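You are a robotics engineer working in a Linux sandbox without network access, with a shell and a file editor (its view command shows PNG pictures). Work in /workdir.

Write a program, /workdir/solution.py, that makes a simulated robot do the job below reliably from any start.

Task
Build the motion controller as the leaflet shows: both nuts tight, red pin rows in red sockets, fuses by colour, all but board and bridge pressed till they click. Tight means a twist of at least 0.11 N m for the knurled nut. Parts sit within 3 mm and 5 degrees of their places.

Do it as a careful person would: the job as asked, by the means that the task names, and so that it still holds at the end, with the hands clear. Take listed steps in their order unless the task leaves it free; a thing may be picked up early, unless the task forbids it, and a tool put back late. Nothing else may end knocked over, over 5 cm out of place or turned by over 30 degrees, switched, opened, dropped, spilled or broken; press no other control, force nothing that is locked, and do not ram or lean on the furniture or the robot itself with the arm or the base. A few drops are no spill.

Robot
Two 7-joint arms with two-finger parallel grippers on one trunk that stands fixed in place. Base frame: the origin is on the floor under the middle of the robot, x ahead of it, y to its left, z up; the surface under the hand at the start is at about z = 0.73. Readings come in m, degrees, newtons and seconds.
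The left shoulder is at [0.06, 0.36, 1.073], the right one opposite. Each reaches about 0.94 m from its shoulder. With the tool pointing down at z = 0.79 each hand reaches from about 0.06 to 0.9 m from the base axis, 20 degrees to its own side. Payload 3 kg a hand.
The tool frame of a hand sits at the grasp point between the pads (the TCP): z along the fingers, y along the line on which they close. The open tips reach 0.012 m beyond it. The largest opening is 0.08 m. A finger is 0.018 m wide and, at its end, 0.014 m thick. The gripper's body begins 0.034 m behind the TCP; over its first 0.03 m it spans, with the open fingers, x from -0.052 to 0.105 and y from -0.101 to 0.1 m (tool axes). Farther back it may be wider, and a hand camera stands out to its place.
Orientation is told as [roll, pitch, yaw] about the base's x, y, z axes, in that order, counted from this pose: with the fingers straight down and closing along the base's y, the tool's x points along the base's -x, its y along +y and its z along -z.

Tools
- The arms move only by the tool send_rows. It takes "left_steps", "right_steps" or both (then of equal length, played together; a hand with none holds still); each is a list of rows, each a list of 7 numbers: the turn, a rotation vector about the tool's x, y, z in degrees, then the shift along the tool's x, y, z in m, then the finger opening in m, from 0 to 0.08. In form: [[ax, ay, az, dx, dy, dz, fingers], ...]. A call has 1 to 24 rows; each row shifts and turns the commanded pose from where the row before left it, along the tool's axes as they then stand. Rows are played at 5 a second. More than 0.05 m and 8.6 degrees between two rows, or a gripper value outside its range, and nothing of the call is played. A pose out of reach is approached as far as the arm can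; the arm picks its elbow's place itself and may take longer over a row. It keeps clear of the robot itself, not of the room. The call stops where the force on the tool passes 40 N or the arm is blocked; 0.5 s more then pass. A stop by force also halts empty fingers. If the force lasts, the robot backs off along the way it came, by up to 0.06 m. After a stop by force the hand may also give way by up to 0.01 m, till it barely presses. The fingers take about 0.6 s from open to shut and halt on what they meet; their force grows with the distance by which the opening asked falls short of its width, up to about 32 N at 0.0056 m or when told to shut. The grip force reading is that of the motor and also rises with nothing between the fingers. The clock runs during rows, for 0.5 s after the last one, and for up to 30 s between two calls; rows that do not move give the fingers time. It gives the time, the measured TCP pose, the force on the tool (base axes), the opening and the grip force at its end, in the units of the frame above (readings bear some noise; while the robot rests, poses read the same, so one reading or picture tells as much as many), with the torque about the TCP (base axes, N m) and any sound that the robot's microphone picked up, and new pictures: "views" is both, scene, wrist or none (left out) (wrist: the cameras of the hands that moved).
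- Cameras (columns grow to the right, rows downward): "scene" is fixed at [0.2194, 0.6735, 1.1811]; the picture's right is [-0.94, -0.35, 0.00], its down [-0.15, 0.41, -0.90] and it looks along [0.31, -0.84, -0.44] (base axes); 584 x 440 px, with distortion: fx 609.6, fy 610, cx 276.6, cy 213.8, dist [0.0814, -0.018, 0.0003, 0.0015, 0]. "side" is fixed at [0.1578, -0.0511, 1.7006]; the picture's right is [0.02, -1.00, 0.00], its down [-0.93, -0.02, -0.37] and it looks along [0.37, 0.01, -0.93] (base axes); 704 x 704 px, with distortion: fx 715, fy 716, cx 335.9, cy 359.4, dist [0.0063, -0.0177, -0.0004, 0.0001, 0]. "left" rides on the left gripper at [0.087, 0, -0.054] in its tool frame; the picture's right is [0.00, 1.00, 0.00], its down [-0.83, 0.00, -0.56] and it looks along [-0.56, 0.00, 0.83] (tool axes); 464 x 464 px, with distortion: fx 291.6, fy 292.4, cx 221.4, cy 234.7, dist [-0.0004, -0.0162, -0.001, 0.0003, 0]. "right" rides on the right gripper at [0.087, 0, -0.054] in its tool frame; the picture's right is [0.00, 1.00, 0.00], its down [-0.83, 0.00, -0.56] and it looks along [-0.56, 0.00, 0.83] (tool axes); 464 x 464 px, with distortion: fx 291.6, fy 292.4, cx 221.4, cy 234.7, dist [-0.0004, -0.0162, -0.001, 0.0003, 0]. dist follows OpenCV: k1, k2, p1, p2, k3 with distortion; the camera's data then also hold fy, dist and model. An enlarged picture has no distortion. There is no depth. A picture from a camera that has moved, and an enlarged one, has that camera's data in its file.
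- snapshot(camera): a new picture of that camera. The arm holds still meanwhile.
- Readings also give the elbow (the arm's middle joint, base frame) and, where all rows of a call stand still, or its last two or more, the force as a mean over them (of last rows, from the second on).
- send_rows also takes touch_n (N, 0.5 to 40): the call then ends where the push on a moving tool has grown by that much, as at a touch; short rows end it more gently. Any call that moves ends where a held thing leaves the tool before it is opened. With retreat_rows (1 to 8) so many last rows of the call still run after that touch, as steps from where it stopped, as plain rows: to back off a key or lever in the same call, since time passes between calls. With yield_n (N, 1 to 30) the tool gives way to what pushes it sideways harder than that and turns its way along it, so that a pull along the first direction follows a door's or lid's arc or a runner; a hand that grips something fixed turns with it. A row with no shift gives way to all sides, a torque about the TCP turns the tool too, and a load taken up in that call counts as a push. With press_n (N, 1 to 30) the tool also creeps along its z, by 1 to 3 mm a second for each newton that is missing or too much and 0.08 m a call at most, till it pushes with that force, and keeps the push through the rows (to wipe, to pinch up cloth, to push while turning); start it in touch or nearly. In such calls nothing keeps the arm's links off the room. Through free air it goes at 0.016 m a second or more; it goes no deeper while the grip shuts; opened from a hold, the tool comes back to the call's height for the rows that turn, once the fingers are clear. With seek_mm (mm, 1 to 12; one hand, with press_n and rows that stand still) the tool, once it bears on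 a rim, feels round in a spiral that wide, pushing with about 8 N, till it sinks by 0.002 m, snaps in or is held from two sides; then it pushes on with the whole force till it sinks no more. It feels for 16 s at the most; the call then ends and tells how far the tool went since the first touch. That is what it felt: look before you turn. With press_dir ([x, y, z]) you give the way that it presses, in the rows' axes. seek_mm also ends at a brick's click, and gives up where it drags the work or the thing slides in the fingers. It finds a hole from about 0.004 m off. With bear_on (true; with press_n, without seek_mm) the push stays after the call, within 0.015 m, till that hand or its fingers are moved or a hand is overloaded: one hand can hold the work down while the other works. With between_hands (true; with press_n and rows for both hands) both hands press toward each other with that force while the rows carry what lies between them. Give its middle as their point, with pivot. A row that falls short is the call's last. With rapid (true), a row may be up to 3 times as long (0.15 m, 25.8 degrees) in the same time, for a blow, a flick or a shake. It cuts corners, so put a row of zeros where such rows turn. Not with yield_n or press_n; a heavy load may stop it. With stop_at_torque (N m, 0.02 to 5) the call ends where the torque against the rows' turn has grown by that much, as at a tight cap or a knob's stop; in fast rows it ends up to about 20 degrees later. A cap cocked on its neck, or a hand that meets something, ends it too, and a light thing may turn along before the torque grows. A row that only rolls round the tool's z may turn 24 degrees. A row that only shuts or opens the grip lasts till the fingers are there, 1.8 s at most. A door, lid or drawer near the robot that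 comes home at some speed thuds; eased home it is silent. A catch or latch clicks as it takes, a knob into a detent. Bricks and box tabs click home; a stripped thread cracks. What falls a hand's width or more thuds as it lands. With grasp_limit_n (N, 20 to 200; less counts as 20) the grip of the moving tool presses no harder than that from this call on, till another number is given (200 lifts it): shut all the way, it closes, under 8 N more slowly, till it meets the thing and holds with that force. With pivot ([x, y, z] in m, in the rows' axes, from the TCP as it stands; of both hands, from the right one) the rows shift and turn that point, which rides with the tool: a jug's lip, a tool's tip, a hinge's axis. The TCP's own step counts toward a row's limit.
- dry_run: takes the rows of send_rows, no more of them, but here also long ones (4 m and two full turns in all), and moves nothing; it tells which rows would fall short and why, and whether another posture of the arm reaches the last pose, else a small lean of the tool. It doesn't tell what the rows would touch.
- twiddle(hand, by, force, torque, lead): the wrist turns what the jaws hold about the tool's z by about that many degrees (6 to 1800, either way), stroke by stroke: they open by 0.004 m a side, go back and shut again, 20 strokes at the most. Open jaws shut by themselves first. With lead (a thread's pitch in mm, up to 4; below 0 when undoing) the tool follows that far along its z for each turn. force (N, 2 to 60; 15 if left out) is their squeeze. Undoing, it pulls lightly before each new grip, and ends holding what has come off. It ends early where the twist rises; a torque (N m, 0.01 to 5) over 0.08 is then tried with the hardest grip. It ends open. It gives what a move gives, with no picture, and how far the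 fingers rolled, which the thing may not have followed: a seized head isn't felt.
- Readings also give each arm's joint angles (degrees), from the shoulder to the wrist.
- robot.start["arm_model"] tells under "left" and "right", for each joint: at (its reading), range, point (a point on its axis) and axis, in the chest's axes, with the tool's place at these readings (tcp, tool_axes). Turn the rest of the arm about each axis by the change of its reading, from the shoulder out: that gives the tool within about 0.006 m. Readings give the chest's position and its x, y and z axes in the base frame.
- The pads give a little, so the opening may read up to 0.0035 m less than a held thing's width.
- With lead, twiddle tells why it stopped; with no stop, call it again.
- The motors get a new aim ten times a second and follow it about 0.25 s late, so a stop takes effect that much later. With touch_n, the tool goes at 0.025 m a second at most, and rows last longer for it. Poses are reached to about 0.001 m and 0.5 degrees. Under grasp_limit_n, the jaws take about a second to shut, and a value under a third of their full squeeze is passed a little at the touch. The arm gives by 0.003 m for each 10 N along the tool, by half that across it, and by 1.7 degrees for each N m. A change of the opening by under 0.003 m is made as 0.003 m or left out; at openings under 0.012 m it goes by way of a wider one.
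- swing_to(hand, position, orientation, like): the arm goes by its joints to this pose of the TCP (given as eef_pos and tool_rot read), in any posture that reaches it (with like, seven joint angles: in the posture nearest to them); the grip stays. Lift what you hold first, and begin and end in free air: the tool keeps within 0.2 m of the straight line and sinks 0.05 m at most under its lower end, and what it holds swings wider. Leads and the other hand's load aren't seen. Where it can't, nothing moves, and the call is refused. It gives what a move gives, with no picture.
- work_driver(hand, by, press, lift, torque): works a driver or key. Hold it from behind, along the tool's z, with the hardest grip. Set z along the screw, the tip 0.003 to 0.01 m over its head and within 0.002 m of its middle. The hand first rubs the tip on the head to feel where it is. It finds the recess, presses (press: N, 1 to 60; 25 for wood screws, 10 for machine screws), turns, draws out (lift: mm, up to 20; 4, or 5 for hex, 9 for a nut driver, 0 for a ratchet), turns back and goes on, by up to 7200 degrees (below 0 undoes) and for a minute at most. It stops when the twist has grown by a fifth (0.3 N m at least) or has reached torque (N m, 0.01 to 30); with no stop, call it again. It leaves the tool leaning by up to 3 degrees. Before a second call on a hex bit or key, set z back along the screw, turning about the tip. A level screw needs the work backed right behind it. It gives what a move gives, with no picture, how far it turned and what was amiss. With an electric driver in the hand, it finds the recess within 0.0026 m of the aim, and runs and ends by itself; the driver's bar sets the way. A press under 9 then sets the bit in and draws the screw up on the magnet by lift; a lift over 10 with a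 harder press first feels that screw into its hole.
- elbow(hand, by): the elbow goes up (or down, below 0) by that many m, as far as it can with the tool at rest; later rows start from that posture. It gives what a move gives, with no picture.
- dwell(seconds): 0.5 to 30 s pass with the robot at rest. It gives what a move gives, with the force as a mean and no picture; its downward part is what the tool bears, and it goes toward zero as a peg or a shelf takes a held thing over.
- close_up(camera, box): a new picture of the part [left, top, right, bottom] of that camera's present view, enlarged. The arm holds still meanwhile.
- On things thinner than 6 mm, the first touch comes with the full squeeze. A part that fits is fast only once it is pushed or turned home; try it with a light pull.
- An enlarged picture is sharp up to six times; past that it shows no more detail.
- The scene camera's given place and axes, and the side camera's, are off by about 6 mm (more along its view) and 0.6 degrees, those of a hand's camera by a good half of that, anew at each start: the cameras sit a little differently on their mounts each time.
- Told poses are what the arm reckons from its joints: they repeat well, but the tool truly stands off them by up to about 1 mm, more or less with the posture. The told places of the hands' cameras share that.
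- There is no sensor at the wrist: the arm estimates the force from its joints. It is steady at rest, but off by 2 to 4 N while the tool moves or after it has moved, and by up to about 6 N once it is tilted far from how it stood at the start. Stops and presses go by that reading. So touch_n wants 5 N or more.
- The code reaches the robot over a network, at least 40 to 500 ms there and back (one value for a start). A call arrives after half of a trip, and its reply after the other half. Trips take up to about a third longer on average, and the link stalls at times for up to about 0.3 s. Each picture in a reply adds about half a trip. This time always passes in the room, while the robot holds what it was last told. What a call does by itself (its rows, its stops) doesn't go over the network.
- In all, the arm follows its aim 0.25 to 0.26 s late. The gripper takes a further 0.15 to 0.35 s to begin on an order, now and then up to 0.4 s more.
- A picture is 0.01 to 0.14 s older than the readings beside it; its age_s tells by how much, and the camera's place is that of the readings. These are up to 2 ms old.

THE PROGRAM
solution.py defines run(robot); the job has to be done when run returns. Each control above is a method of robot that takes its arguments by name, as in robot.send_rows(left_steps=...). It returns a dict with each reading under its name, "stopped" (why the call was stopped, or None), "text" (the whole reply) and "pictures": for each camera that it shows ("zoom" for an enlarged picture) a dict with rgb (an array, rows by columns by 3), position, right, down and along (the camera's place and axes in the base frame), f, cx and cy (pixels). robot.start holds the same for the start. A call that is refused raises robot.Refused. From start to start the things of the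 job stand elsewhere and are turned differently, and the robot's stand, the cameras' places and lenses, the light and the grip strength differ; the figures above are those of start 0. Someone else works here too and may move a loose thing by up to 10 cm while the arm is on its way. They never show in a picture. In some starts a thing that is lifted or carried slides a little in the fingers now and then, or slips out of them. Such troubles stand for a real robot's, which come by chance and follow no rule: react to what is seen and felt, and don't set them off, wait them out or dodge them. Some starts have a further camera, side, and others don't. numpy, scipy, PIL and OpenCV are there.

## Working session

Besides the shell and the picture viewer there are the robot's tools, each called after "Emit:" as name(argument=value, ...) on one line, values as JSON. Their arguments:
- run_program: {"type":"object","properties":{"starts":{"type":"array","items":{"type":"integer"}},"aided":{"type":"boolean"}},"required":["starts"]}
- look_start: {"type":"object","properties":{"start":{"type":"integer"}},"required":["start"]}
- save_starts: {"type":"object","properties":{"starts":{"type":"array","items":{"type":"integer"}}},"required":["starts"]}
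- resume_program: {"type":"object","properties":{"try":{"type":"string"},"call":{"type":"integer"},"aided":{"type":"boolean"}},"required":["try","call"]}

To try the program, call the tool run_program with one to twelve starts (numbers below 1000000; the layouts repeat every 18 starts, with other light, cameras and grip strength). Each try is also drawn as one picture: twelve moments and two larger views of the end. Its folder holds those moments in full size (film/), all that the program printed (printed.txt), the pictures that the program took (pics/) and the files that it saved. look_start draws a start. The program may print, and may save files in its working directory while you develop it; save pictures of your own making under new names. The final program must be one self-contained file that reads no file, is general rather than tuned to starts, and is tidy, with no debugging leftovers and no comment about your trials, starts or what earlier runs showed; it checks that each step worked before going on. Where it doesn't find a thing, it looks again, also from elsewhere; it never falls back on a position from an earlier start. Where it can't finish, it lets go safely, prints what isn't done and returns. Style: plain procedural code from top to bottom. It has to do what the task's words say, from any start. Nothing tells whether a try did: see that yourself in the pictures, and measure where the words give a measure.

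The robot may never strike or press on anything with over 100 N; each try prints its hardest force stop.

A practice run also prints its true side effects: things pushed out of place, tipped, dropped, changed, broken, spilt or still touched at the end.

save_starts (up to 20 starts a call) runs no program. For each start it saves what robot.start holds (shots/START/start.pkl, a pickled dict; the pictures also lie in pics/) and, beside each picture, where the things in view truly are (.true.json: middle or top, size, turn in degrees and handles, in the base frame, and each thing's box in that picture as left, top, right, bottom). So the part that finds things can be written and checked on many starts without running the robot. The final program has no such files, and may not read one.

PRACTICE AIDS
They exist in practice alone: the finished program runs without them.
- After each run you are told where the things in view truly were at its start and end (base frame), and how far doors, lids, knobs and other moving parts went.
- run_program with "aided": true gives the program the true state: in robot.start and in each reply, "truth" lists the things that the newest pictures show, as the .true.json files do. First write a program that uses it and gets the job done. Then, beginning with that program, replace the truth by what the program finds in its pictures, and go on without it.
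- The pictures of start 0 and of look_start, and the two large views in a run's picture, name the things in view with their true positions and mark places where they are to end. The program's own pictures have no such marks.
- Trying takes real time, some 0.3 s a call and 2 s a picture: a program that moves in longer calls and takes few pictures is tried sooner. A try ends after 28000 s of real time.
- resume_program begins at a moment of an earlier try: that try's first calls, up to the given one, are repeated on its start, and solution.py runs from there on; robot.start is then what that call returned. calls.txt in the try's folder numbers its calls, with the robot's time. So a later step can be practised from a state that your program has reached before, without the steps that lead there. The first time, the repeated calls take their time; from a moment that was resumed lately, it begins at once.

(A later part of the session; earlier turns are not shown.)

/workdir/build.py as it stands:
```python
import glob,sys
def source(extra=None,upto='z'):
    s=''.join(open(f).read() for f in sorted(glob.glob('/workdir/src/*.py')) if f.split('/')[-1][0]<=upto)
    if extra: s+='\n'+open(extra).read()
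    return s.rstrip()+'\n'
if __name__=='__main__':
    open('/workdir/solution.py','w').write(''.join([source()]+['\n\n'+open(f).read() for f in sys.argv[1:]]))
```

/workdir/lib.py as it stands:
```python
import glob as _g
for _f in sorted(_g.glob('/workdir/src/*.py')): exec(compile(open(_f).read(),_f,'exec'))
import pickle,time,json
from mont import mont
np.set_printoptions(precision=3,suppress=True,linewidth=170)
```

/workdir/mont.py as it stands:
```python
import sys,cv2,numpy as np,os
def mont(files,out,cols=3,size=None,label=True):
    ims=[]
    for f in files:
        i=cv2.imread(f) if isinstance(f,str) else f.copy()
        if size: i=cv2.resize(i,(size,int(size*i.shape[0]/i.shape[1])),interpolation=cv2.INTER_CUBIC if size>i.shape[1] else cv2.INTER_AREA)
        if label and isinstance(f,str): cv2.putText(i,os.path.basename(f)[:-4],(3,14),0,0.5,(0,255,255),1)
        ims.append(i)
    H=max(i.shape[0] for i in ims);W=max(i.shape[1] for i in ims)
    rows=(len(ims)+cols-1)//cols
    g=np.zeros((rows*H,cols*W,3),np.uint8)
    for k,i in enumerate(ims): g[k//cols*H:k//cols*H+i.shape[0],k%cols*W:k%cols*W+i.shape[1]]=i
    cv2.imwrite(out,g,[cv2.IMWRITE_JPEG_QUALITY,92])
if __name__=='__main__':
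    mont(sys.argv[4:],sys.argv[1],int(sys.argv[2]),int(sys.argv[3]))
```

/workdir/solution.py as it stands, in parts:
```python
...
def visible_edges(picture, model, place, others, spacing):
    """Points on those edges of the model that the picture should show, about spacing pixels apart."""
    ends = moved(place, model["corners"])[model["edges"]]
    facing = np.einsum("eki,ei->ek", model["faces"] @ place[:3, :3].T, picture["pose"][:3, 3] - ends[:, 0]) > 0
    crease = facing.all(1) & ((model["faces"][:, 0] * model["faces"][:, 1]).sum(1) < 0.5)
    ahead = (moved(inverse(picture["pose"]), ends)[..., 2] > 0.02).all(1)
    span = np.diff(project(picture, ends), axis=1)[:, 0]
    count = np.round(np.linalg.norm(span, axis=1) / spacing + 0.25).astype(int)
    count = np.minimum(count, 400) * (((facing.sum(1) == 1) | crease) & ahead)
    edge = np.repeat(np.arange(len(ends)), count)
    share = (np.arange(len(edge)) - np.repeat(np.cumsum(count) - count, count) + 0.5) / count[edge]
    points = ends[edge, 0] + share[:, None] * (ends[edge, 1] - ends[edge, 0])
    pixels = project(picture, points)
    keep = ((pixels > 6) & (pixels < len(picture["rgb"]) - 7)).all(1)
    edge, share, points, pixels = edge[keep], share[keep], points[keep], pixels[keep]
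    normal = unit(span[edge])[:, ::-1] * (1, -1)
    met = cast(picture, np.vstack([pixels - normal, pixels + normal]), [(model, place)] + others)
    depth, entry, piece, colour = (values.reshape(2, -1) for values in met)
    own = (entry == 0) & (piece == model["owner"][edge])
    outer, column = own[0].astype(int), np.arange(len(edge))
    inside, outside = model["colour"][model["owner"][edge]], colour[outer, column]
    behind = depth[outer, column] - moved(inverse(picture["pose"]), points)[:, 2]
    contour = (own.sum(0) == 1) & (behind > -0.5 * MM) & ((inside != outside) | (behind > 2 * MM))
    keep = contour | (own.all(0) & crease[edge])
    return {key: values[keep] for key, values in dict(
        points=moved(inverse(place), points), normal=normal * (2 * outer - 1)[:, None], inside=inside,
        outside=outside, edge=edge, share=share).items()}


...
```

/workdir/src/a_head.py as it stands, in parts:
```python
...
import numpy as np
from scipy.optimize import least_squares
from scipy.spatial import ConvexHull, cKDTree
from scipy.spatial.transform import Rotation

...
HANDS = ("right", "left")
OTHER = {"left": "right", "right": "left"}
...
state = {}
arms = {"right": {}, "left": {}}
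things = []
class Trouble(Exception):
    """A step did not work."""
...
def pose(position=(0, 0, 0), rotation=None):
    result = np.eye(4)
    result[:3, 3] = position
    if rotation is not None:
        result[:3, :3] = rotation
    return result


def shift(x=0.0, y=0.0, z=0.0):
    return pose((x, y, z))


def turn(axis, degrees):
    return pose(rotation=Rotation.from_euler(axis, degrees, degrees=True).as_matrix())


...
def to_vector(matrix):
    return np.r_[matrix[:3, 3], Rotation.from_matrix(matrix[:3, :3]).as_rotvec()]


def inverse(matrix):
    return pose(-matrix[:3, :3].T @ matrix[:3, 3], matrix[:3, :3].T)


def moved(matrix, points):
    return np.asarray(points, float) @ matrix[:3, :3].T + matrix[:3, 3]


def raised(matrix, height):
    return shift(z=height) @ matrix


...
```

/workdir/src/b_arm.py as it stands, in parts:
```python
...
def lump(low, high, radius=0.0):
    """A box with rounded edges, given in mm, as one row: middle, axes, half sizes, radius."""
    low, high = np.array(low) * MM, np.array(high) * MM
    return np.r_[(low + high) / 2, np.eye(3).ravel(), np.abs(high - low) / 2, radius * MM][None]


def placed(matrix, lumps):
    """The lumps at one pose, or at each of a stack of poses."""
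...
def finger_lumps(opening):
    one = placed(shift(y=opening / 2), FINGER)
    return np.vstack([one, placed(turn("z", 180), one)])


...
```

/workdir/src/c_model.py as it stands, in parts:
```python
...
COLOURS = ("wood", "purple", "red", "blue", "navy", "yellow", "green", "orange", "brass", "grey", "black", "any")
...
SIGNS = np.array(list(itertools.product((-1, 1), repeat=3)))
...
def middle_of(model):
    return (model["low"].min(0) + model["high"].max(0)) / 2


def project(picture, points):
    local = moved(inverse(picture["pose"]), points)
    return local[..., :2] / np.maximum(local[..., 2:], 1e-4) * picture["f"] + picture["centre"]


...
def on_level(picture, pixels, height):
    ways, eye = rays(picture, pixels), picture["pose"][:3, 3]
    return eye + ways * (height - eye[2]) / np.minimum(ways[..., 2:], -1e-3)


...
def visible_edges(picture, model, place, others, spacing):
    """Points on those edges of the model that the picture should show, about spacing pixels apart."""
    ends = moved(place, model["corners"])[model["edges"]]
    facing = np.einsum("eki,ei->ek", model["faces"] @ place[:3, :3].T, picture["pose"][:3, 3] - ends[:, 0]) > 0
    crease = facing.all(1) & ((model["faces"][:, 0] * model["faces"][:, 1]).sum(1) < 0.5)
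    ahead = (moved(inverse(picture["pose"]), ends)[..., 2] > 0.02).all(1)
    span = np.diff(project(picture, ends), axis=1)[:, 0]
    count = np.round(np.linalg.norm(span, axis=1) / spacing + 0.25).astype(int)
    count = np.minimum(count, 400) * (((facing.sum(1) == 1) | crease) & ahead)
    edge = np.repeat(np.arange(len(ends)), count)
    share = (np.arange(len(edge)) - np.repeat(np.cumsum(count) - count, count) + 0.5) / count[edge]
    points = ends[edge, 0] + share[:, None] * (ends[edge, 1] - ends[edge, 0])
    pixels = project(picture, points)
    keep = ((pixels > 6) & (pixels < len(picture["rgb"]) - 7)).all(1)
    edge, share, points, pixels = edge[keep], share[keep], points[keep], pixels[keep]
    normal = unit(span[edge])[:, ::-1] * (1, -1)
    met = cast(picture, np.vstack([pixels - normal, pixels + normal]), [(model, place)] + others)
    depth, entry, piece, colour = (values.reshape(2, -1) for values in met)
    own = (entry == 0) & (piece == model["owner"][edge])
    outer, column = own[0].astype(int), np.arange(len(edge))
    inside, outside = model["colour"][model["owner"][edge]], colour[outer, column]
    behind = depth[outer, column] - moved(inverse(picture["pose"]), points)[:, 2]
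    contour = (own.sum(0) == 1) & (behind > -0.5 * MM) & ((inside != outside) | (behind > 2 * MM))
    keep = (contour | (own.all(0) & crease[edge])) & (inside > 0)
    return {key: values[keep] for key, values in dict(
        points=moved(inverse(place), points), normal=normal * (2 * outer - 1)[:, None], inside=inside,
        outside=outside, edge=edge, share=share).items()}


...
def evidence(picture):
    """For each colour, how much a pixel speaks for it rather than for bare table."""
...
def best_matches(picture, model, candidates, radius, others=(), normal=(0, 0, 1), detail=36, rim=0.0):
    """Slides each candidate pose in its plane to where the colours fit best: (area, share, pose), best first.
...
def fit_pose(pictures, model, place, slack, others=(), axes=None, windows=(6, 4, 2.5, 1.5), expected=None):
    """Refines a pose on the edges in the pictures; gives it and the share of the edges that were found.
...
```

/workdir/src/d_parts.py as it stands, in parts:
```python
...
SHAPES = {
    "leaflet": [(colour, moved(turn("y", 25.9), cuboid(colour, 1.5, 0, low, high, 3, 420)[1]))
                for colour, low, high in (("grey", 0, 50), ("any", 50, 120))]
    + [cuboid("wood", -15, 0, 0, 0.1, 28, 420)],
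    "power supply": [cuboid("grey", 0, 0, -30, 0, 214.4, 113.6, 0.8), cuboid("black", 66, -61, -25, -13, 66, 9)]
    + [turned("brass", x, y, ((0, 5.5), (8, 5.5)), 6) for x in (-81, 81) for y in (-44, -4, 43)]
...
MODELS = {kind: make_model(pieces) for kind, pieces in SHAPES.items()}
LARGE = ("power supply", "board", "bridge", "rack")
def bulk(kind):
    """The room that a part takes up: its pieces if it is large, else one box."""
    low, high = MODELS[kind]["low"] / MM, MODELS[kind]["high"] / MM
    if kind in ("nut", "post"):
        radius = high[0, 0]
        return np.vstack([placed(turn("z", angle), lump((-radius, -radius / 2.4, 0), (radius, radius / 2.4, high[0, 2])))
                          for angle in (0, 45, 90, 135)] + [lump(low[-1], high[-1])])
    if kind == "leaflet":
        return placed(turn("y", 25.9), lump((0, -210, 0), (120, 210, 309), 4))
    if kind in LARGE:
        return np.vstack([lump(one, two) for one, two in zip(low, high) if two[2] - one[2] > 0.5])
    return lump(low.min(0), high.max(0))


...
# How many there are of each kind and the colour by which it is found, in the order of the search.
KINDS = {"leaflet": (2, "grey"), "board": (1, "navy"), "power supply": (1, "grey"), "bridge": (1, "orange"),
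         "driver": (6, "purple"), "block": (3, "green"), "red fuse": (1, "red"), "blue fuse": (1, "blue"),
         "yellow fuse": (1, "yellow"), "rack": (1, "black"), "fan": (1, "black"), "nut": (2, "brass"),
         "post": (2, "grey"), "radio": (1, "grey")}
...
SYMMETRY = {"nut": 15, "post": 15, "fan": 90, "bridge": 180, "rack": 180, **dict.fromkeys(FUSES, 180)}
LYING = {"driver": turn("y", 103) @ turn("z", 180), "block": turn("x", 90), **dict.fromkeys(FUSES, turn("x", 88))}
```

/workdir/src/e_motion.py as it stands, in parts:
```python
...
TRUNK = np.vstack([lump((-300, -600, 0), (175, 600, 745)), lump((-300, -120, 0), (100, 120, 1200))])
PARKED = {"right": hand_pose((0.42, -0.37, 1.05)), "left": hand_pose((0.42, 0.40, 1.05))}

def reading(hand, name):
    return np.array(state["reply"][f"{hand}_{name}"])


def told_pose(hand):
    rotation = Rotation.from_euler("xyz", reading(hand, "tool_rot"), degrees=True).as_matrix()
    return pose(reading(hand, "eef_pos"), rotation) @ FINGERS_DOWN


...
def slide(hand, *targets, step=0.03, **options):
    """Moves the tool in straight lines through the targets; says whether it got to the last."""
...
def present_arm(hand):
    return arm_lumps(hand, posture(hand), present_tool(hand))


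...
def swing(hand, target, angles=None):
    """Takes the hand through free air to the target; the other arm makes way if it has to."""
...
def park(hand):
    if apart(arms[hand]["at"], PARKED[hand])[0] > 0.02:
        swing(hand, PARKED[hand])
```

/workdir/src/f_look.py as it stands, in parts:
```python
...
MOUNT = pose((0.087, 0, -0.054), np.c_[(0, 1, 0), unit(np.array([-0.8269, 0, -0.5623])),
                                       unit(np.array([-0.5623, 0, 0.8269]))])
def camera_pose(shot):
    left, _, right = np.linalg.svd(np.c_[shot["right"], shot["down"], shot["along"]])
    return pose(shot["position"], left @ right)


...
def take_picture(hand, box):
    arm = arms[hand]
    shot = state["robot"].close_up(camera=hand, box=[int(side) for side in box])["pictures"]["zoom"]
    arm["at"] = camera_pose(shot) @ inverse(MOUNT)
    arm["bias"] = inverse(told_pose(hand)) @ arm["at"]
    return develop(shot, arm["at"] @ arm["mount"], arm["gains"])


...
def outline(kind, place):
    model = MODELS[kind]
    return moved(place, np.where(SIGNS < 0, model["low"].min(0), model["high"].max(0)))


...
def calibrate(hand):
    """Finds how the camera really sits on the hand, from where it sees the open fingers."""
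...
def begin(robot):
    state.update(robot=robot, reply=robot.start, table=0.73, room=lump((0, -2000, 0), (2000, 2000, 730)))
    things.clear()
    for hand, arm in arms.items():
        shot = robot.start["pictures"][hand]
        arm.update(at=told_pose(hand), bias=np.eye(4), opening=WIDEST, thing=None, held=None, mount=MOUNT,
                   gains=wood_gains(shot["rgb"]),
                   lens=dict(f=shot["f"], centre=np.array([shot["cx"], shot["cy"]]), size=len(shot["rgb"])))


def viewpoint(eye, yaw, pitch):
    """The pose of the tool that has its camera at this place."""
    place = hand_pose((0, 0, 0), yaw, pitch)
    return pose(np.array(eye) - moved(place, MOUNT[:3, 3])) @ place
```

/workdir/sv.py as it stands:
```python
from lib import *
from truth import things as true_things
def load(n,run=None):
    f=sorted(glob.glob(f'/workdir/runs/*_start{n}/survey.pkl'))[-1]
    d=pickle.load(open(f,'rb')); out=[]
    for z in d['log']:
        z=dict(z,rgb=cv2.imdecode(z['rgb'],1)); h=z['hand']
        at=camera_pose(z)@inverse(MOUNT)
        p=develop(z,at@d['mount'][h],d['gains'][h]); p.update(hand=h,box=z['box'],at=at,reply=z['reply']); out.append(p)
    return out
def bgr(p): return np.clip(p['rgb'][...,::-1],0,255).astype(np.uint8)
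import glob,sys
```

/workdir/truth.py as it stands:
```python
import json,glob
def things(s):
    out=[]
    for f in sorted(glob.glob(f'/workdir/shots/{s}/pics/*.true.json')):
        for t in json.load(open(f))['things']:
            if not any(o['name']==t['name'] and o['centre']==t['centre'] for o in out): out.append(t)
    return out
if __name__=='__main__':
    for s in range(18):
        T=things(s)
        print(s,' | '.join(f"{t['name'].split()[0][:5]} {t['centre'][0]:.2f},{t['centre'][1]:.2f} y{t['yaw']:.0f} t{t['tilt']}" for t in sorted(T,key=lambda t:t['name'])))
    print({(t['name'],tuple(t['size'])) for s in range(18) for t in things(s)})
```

View /workdir/v/a.jpg

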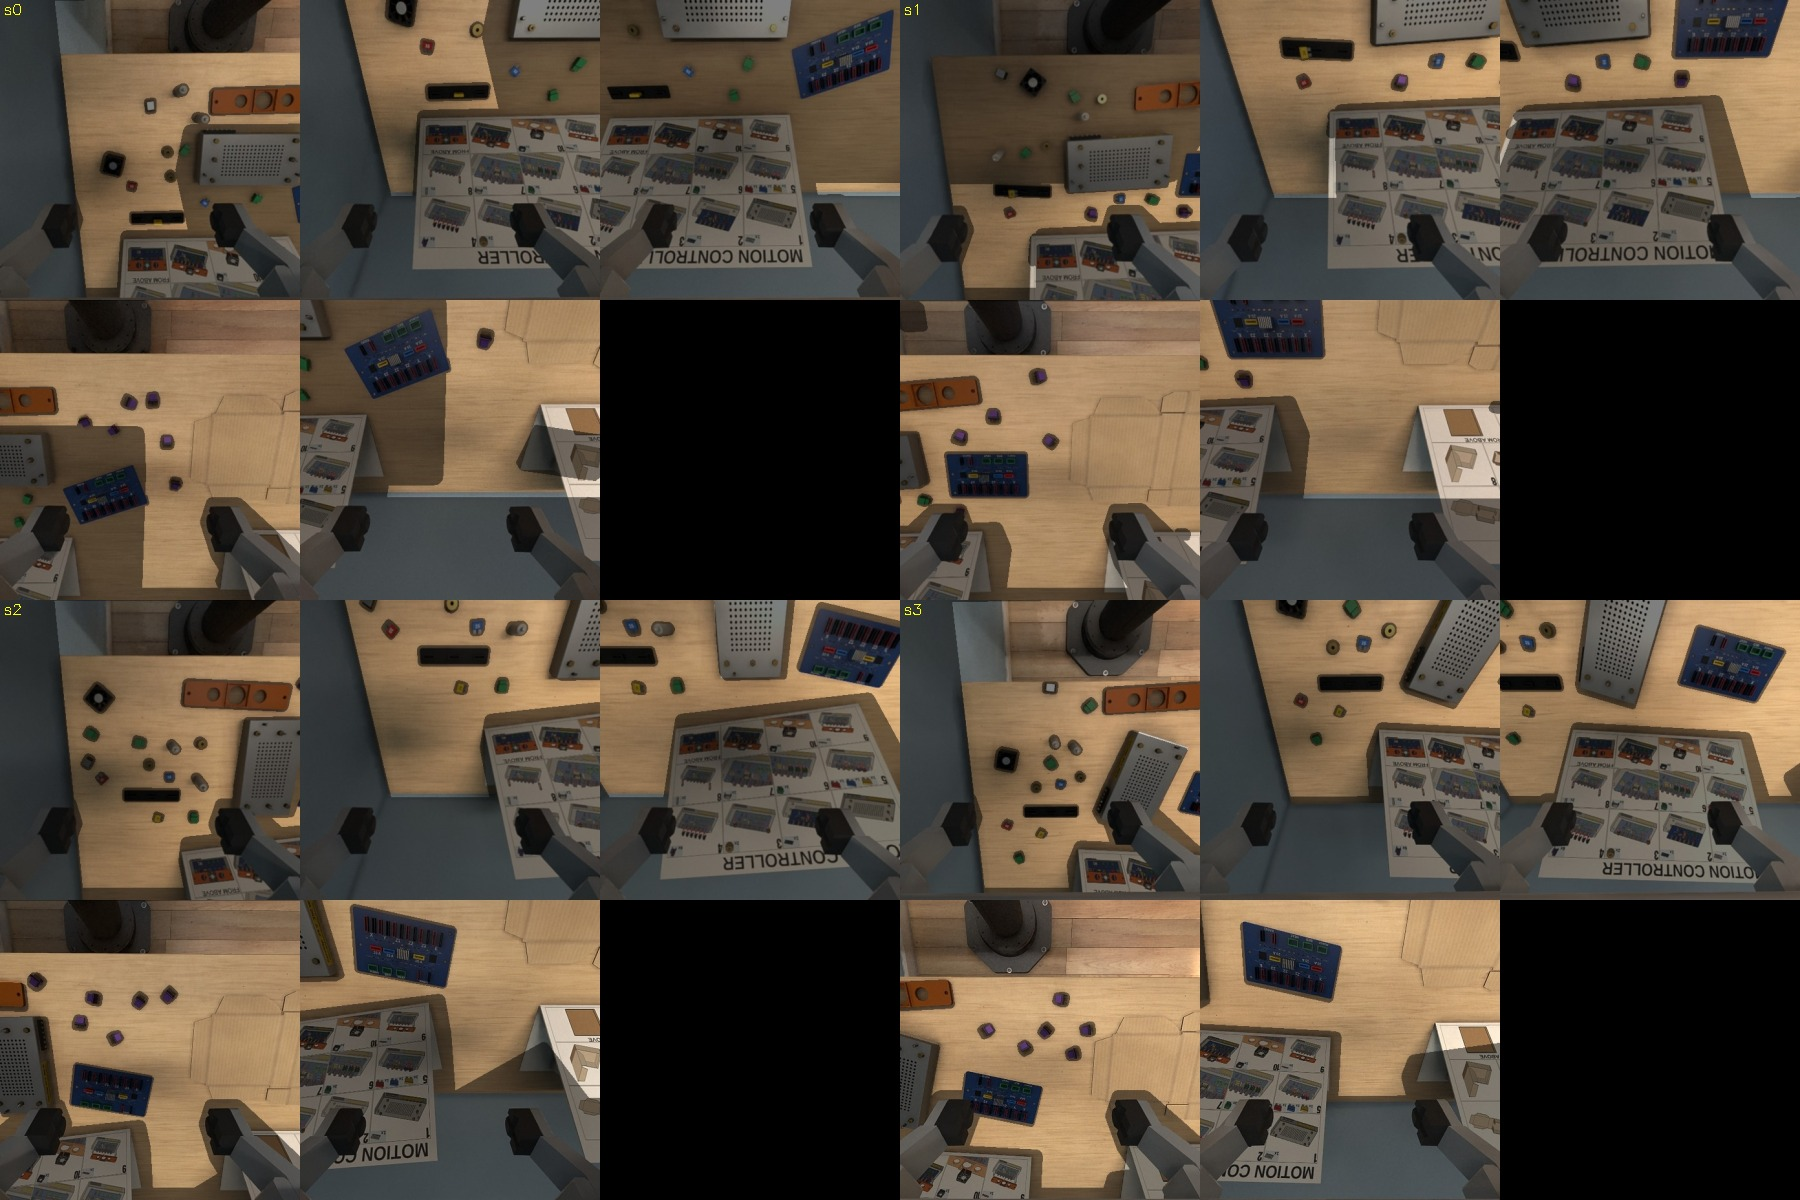

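```bash
cd /workdir && python3 - <<'EOF'
s=open('src/d_parts.py').read()
a=s.index('    "leaflet": [(colour'); b=s.index('    "power supply": [cuboid')
s=s[:a]+s[b:]
s=s.replace('''    if kind == "leaflet":
        return placed(turn("y", 25.9), lump((0, -210, 0), (120, 210, 309), 4))
''','').replace('"leaflet": (2, "grey"), ','')
open('src/d_parts.py','w').write(s)
s=open('src/c_model.py').read()
s=s.replace("    keep = (contour | (own.all(0) & crease[edge])) & (inside > 0)\n","    keep = contour | (own.all(0) & crease[edge])\n")
open('src/c_model.py','w').write(s)
s=open('src/a_head.py').read()
s=s.replace("from scipy.optimize import least_squares\nfrom scipy.spatial import ConvexHull, cKDTree\n","from scipy import ndimage\nfrom scipy.spatial import ConvexHull\n")
open('src/a_head.py','w').write(s)
EOF
cat > src/g_survey.py <<'EOF'
# ---------------------------------------------------------------------------------------------
# Finding the things on the table
# ---------------------------------------------------------------------------------------------

def resting(kind, point, lying):
    """The pose of a part that is turned like this and rests on the table with its middle over the point."""
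    model = MODELS[kind]
    middle = moved(lying, middle_of(model))
    lowest = moved(lying, model["corners"])[:, 2].min()
    return shift(point[0] - middle[0], point[1] - middle[1], state["table"] - lowest) @ lying


def rest_poses(kind, point):
    yaws = range(0, 360 if kind in LYING else SYMMETRY.get(kind, 360), 6 if kind in LARGE else 15)
    return [resting(kind, point, turn("z", yaw) @ LYING.get(kind, np.eye(4))) for yaw in yaws]


def centre_of(kind, place):
    return moved(place, middle_of(MODELS[kind]))


def size_of(kind):
    return np.linalg.norm(MODELS[kind]["high"].max(0) - MODELS[kind]["low"].min(0))


def corners_of(lumps):
    return (lumps[:, None, :3] + (SIGNS * (lumps[:, None, 12:15] + lumps[:, None, 15:]))
            @ lumps[:, 3:12].reshape(-1, 3, 3).transpose(0, 2, 1)).reshape(-1, 3)


def cover(pictures, points, margin):
    """Takes what the points enclose, with a margin, out of the search in these pictures."""
    for picture in pictures:
        depth = moved(inverse(picture["pose"]), points)[:, 2]
        if depth.min() > 0.01:
            hull = cv2.convexHull(np.int32(np.clip(project(picture, points), -9999, 9999)))
            cv2.fillConvexPoly(picture["open"], hull, 0)
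            cv2.polylines(picture["open"], [hull], True, 0, 1 + int(2 * margin * picture["f"] / depth.mean()))


def values_at(picture, plane, points):
    """The plane's values where the picture shows the points, and 0 elsewhere."""
    u, v = np.moveaxis(np.rint(project(picture, points)).astype(int), -1, 0)
    shown = (np.minimum(u, v) >= 0) & (np.maximum(u, v) < len(plane))
    return plane[v * shown, u * shown] * shown


def shown_share(picture, kind, place):
    return values_at(picture, picture["open"], outline(kind, place)).mean()


def table_shows(pictures, colour, xs, ys):
    """Where on a grid in the table's plane any of the pictures has this colour."""
    points = np.stack(np.meshgrid(xs, ys, [state["table"]], indexing="ij"), -1)[:, :, 0]
    return np.max([values_at(picture, picture["shares"][..., COLOURS.index(colour)] * picture["open"], points)
                   for picture in pictures], 0) > 0.5


def find_wall(pictures):
    """The wall beside the table's right edge, as a lump."""
    xs, ys = np.arange(0.42, 0.8, 0.02), np.arange(-0.9, -0.3, 0.002)
    edge = ys[ndimage.minimum_filter1d(table_shows(pictures, "wood", xs, ys), 9, origin=-4).argmax(1)]
    first, second = np.triu_indices(len(xs), 5)
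    slope = np.median((edge[first] - edge[second]) / (xs[first] - xs[second]))
    foot = shift(0, np.median(edge - slope * xs)) @ turn("z", np.degrees(np.arctan(slope)))
    return placed(foot, lump((-500, -300, 0), (1500, -20, 2000)))


def find_leaflets(pictures):
    """What stands at the back of the table, as a row of lumps that lean like the leaflets."""
    xs, ys = np.arange(0.56, 1.1, 0.002), np.arange(-0.7, 0.7, 0.01)
    wood = table_shows(pictures, "wood", xs, ys).T
    begins = (table_shows(pictures, "grey", xs, ys).T & ~ndimage.maximum_filter1d(wood, 3, origin=-1)
              & (ndimage.uniform_filter1d(np.float32(wood), 41, origin=-20) < 0.3))
    feet = ndimage.median_filter(np.where(begins.any(1), xs[begins.argmax(1)], xs[-1]), 9)
    return np.vstack([placed(shift(x, y, state["table"]) @ turn("y", 25.9), lump((0, -10, 0), (120, 10, 310), 3))
                      for x, y in zip(feet, ys)])


def patches(kind, pictures):
    """The middles of the patches that have the colour and about the size of this kind of thing."""
    found, size = [], size_of(kind)
    height = np.ptp(moved(LYING.get(kind, np.eye(4)), MODELS[kind]["corners"])[:, 2])
    for picture in pictures:
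        mask = np.uint8(evidence(picture)[..., COLOURS.index(KINDS[kind][1])] > 0.1)
        mask = cv2.morphologyEx(mask, cv2.MORPH_CLOSE, np.ones((5, 5), np.uint8))
        _, _, boxes, middles = cv2.connectedComponentsWithStats(mask)
        for box, middle in zip(boxes[1:], middles[1:]):
            point = on_level(picture, middle, state["table"] + 0.65 * height)
            scale = moved(inverse(picture["pose"]), point)[2] / picture["f"]
            share = np.sqrt(box[4]) * scale / size
            if share > 0.1 and box[2:4].max() * scale < 2.5 * size:
                found.append((-abs(share - 0.5), point))
    found = [point for _, point in sorted(found, key=lambda patch: -patch[0])]
    return [point for index, point in enumerate(found)
            if all(np.linalg.norm(point - earlier) > size / 4 for earlier in found[:index])]


def judge(kind, place, pictures, rim):
    """How well all the pictures that look there bear out a part at this pose."""
    size = size_of(kind)
    scores = [(shown_share(picture, kind, place), picture) for picture in pictures]
    scores = [(shown ** 2 * picture["f"], best_matches(picture, MODELS[kind], [place], 0.004 + size / 30, rim=rim))
              for shown, picture in scores if shown > (0.2 if size > 0.1 else 0.7)]
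    scores = np.array([(weight, matches[0][1]) for weight, matches in scores if matches] + [(30, 0)])
    return np.average(scores[:, 1], weights=scores[:, 0])


def search(kind, pictures):
    """Where the pictures show things of this kind: (score, pose), best first."""
    found, size, model = [], size_of(kind), MODELS[kind]
    rim = min(size / 9, 0.008) if KINDS[kind][1] in ("grey", "black") else 0
    for point in patches(kind, pictures)[:8 if size > 0.2 else 30]:
        poses = rest_poses(kind, point)
        picture = max(pictures, key=lambda view: shown_share(view, kind, poses[0]) ** 3 * view["f"]
                      - 100 * np.linalg.norm(view["pose"][:3, 3] - point))
        for _, _, place in best_matches(picture, model, poses, size / 2, detail=90 if size > 0.1 else 36, rim=rim)[:1]:
            place, edges = fit_pose([picture], model, place, (size * 50, size * 50, 0.3, 0.3, 0.3, 5))
            colours = judge(kind, place, pictures, rim)
            found.append((np.sqrt(max(colours, 0) * max(edges - 0.25, 0)), place))
    found.sort(key=lambda match: -match[0])
    centres = np.array([centre_of(kind, place) for _, place in found])
    return [match for index, match in enumerate(found)
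            if (np.linalg.norm((centres[:index] - centres[index])[:, :2], axis=1) > 0.015).all()]
EOF
cat > t4.py <<'EOF'
from sv import *
def prep(n):
    state.update(table=0.73); P=[p for p in load(n) if p['box'][2]-p['box'][0] in (270,464)]
    for p in P:
        for f in np.split(placed(p['at'],finger_lumps(0.08)),2): cover([p],corners_of(f),0.002)
        if p['box'][3]==464: p['open'][445:]=0
    return P
if __name__=='__main__':
  for n in map(int,sys.argv[1:]):
    P=prep(n); t=time.time(); w=find_wall(P); line=f'{n} wall {w[0,1]+0.14:.3f} {w[0,6]:.2f}'
    for p in P:
        g=on_level(p,np.stack(np.meshgrid(np.arange(464),np.arange(464)),-1),0.73)
        p['open'][(((g-w[0,:3])@w[0,3:12].reshape(3,3))[...,1]<w[0,13]+0.02)|(g[...,0]<0.2)]=0
    found=[]
    for kind,(count,col) in KINDS.items():
        if kind=='bridge':
            L=find_leaflets(P)
            for l in L: cover(P,corners_of(l[None]),0.003)
        F=search(kind,P)
        line+=f" | {kind[:6]} {min([f[0] for f in F[:count]]+[9 if len(F)>=count else -1]):.2f}"+(f"/{F[count][0]:.2f}" if len(F)>count and F[count][0]>0.1 else '')
        for sc,pl in F[:count]: cover(P,moved(pl,MODELS[kind]['corners']),0.003); found.append((kind,pl))
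    print(line,f'{time.time()-t:.0f}s')
    pickle.dump(dict(things=found,room=np.vstack([w,L])),open(f'v/lay{n}.pkl','wb'))
    ims=[bgr(p)//(2-p['open'][...,None]) for p in P if p['box'][3]==464]
    mont(ims,f'v/s{n}.jpg',3,464)
EOF
python3 t4.py 0 1 2 3; python3 mont.py v/a.jpg 2 700 v/s0.jpg v/s1.jpg v/s2.jpg v/s3.jpg
```

```text
0 wall -0.548 0.00 | board 0.61 | power  0.52/0.15 | bridge 0.61 | driver 0.36 | block 0.66 | red fu 0.73 | blue f 0.63 | yellow 0.33 | rack 0.51/0.32 | fan 0.63/0.27 | nut 0.60 | post 0.53/0.15 | radio 0.37/0.15 21s
1 wall -0.598 0.01 | board 0.52 | power  0.55/0.12 | bridge 0.61 | driver 0.37 | block 0.68 | red fu 0.75 | blue f 0.61 | yellow 0.77 | rack 0.54/0.20 | fan 0.50/0.20 | nut 0.64 | post 0.69/0.18 | radio 0.47 20s
2 wall -0.548 0.00 | board 0.67 | power  0.42/0.22 | bridge 0.72 | driver 0.38 | block 0.79 | red fu 0.75 | blue f 0.63 | yellow 0.69 | rack 0.66 | fan 0.46/0.24 | nut 0.68 | post 0.56 | radio 0.53/0.26 22s
3 wall -0.550 0.00 | board 0.64 | power  0.45/0.22 | bridge 0.62 | driver 0.43 | block 0.71 | red fu 0.74 | blue f 0.69 | yellow 0.73 | rack 0.62 | fan 0.63/0.18 | nut 0.65/0.10 | post 0.60/0.20 | radio 0.50 22s
```

View /workdir/v/a.jpg

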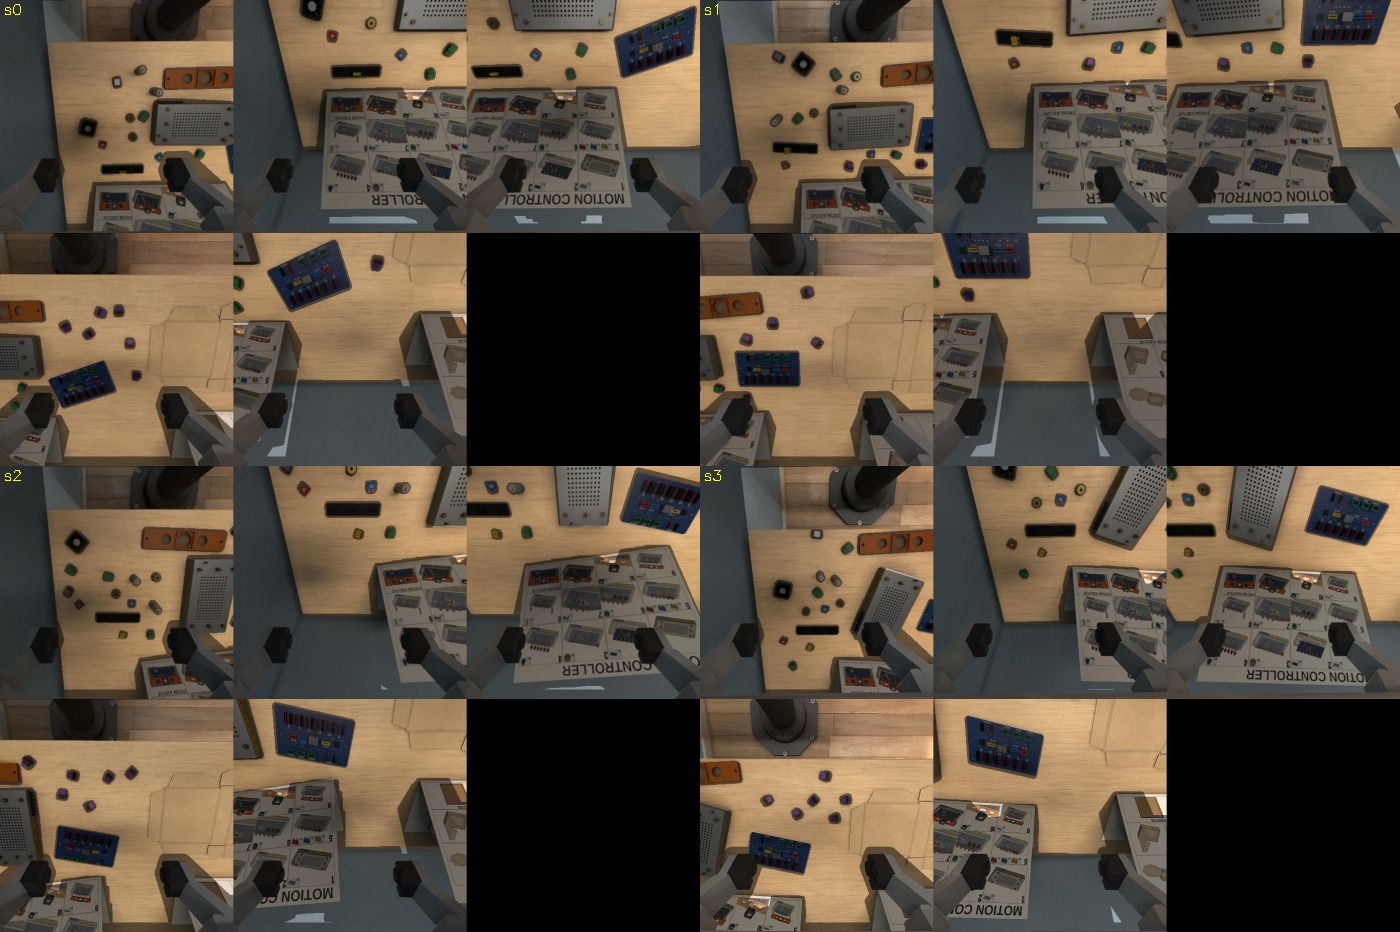

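```bash
cd /workdir && python3 - <<'EOF'
from lib import *
for n in range(18):
    s=pickle.load(open(f'shots/{n}/start.pkl','rb')); state['reply']=s; out=''
    for h in HANDS:
        p=s['pictures'][h]; d=to_vector(inverse(told_pose(h)@MOUNT)@camera_pose(p)); out+=f" {p['rgb'].shape[0]} f{p['f']:.0f} {np.linalg.norm(d[:3])*1000:.1f}mm {np.degrees(np.linalg.norm(d[3:])):.2f}"
    print(n,out,np.round(s['chest position'],3),end=' |')
EOF
python3 - <<'EOF'
s=open('/workdir/src/g_survey.py').read()
s=s.replace("    return np.vstack([placed(shift(x, y, state","    feet = ndimage.grey_opening(feet, 11)\n    return np.vstack([placed(shift(x, y, state")
s+='''

def overview(hand):
    """The camera's whole picture and two enlarged ones, with the robot itself left out of the search."""
    size = arms[hand]["lens"]["size"]
    part = int(0.58 * size)
    pictures = [take_picture(hand, box) for box in ((0, 0, size, size), (0, 0, part, part), (size - part, 0, size, part))]
    pictures[0]["open"][int(0.96 * size):] = 0
    fingers = placed(arms[hand]["at"], finger_lumps(float(reading(hand, "finger_gap"))))
    for lumps in np.split(fingers, 2) + list(present_arm(OTHER[hand])[:, None]):
        cover(pictures, corners_of(lumps), 0.002)
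    return pictures


def tour(offset):
    """Pictures of the whole table; the offset gives other points of view."""
    pictures = []
    for hand, columns in (("right", (-0.36, -0.10)), ("left", (0.18,))):
        park(OTHER[hand])
        rows = [(0.39, 20), (0.55, 0)]
        for y in columns:
            for x, pitch in rows:
                swing(hand, viewpoint((x + offset[0], y + offset[1], 1.13), 0, pitch))
                if arms[hand]["mount"] is MOUNT:
                    calibrate(hand)
                pictures += overview(hand)
            rows.reverse()
    return pictures


def cover_room(pictures):
    """Leaves the floor, the wall and the leaflets out of the search."""
    for picture in pictures:
        size = len(picture["rgb"])
        points = on_level(picture, np.stack(np.meshgrid(range(size), range(size)), -1), state["table"])
        wall = state["wall"][0]
        beyond = ((points - wall[:3]) @ wall[3:12].reshape(3, 3))[..., 1] < wall[13] + 0.02
        picture["open"][beyond | (points[..., 0] < 0.2)] = 0
    for one in state["leaflets"]:
        cover(pictures, corners_of(one[None]), 0.003)


def cover_things(pictures, *skipped):
    for thing in things:
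        if thing["pose"] is not None and all(thing is not one for one in skipped):
            cover(pictures, moved(thing["pose"], MODELS[thing["kind"]]["corners"]), 0.003)


def all_of(kind):
    return [thing for thing in things if thing["kind"] == kind]


def take_stock(pictures, kinds):
    """Adds the things of these kinds that are not yet known."""
    for kind in kinds:
        missing = KINDS[kind][0] - len(all_of(kind))
        for score, place in search(kind, pictures)[:missing] if missing else ():
            if score > 0.3:
                things.append(dict(kind=kind, pose=place, seated=False))
                cover(pictures, moved(place, MODELS[kind]["corners"]), 0.003)


def survey():
    """Finds the wall, the leaflets and all the parts; looks again from elsewhere while any are missing."""
    for hand in HANDS:
        if arms[hand]["at"][2, 3] < 1.03:
            slide(hand, raised(arms[hand]["at"], 1.04 - arms[hand]["at"][2, 3]))
    for offset in ((0, 0), (0.03, 0.07), (-0.02, -0.05)):
        pictures = tour(offset)
        state.update(wall=find_wall(pictures), leaflets=np.zeros((0, 16)))
        cover_room(pictures)
        cover_things(pictures)
        take_stock(pictures, ("board", "power supply"))
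        state["leaflets"] = find_leaflets(pictures)
        state["room"] = np.vstack([TABLE, state["wall"], state["leaflets"]])
        cover_room(pictures)
        take_stock(pictures, KINDS)
        missing = [kind for kind, (count, _) in KINDS.items() if len(all_of(kind)) < count]
        if not missing:
            return
    raise Trouble("not found: " + ", ".join(missing))
'''
open('/workdir/src/g_survey.py','w').write(s)
s=open('/workdir/src/f_look.py').read()
s=s.replace("table=0.73, room=lump((0, -2000, 0), (2000, 2000, 730)))","table=0.73, room=TABLE)")
open('/workdir/src/f_look.py','w').write(s)
s=open('/workdir/src/e_motion.py').read()
s=s.replace("PARKED = {","TABLE = lump((0, -2000, 0), (2000, 2000, 730))\nPARKED = {")
open('/workdir/src/e_motion.py','w').write(s)
EOF
cat > x2.py <<'EOF'
import pickle,time
def run(robot):
    begin(robot); log=[]; t0=time.time()
    real=robot.close_up
    class R:
        def __getattr__(s,n): return getattr(robot,n)
        def close_up(s,**k):
            r=real(**k); z=dict(r['pictures']['zoom']); z['rgb']=cv2.imencode('.png',z['rgb'])[1]; log.append(dict(z,hand=k['camera'],box=k['box'],reply={a:b for a,b in state['reply'].items() if a not in('pictures','arm_model')})); return r
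    state['robot']=R()
    try: survey()
    except Trouble as e: print(e)
    pickle.dump(dict(log=log,things=things,room=state['room'],mount={h:arms[h]['mount'] for h in HANDS},gains={h:arms[h]['gains'] for h in HANDS}),open('survey.pkl','wb'))
    print(len(log),'real',round(time.time()-t0))
EOF
python3 build.py x2.py
```

```text
0  464 f292 1.7mm 0.11 464 f292 0.8mm 0.11 [-0.    -0.     1.073] |1  464 f292 1.4mm 0.12 464 f292 0.9mm 0.08 [ 0.    -0.     1.073] |2  464 f292 1.7mm 0.07 464 f292 0.8mm 0.11 [0.    0.    1.073] |3  464 f292 2.3mm 0.10 464 f292 0.9mm 0.09 [ 0.    -0.     1.073] |4  464 f292 1.5mm 0.14 464 f292 1.2mm 0.18 [0.    0.    1.073] |5  464 f292 2.0mm 0.18 464 f292 1.0mm 0.13 [-0.     0.     1.073] |6  464 f292 1.6mm 0.06 464 f292 0.9mm 0.02 [0.    0.    1.073] |7  464 f292 1.7mm 0.10 464 f292 0.3mm 0.12 [0.    0.    1.073] |8  464 f292 1.5mm 0.05 464 f292 0.5mm 0.08 [0.    0.    1.073] |9  464 f292 1.3mm 0.14 464 f292 1.2mm 0.11 [ 0.    -0.     1.073] |10  464 f292 1.1mm 0.07 464 f292 0.5mm 0.11 [0.    0.    1.073] |11  464 f292 2.0mm 0.08 464 f292 0.6mm 0.08 [0.    0.    1.073] |12  464 f292 1.5mm 0.05 464 f292 0.9mm 0.03 [-0.     0.     1.073] |13  464 f292 1.7mm 0.11 464 f292 0.8mm 0.10 [ 0.    -0.     1.073] |14  464 f292 1.4mm 0.14 464 f292 0.7mm 0.06 [-0.     0.     1.073] |15  464 f292 1.5mm 0.08 464 f292 0.6mm 0.07 [-0.     0.     1.073] |16  464 f292 1.3mm 0.05 464 f292 0.9mm 0.08 [-0.     0.     1.073] |17  464 f292 1.1mm 0.12 464 f292 1.3mm 0.10 [0.    0.    1.073] |
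```

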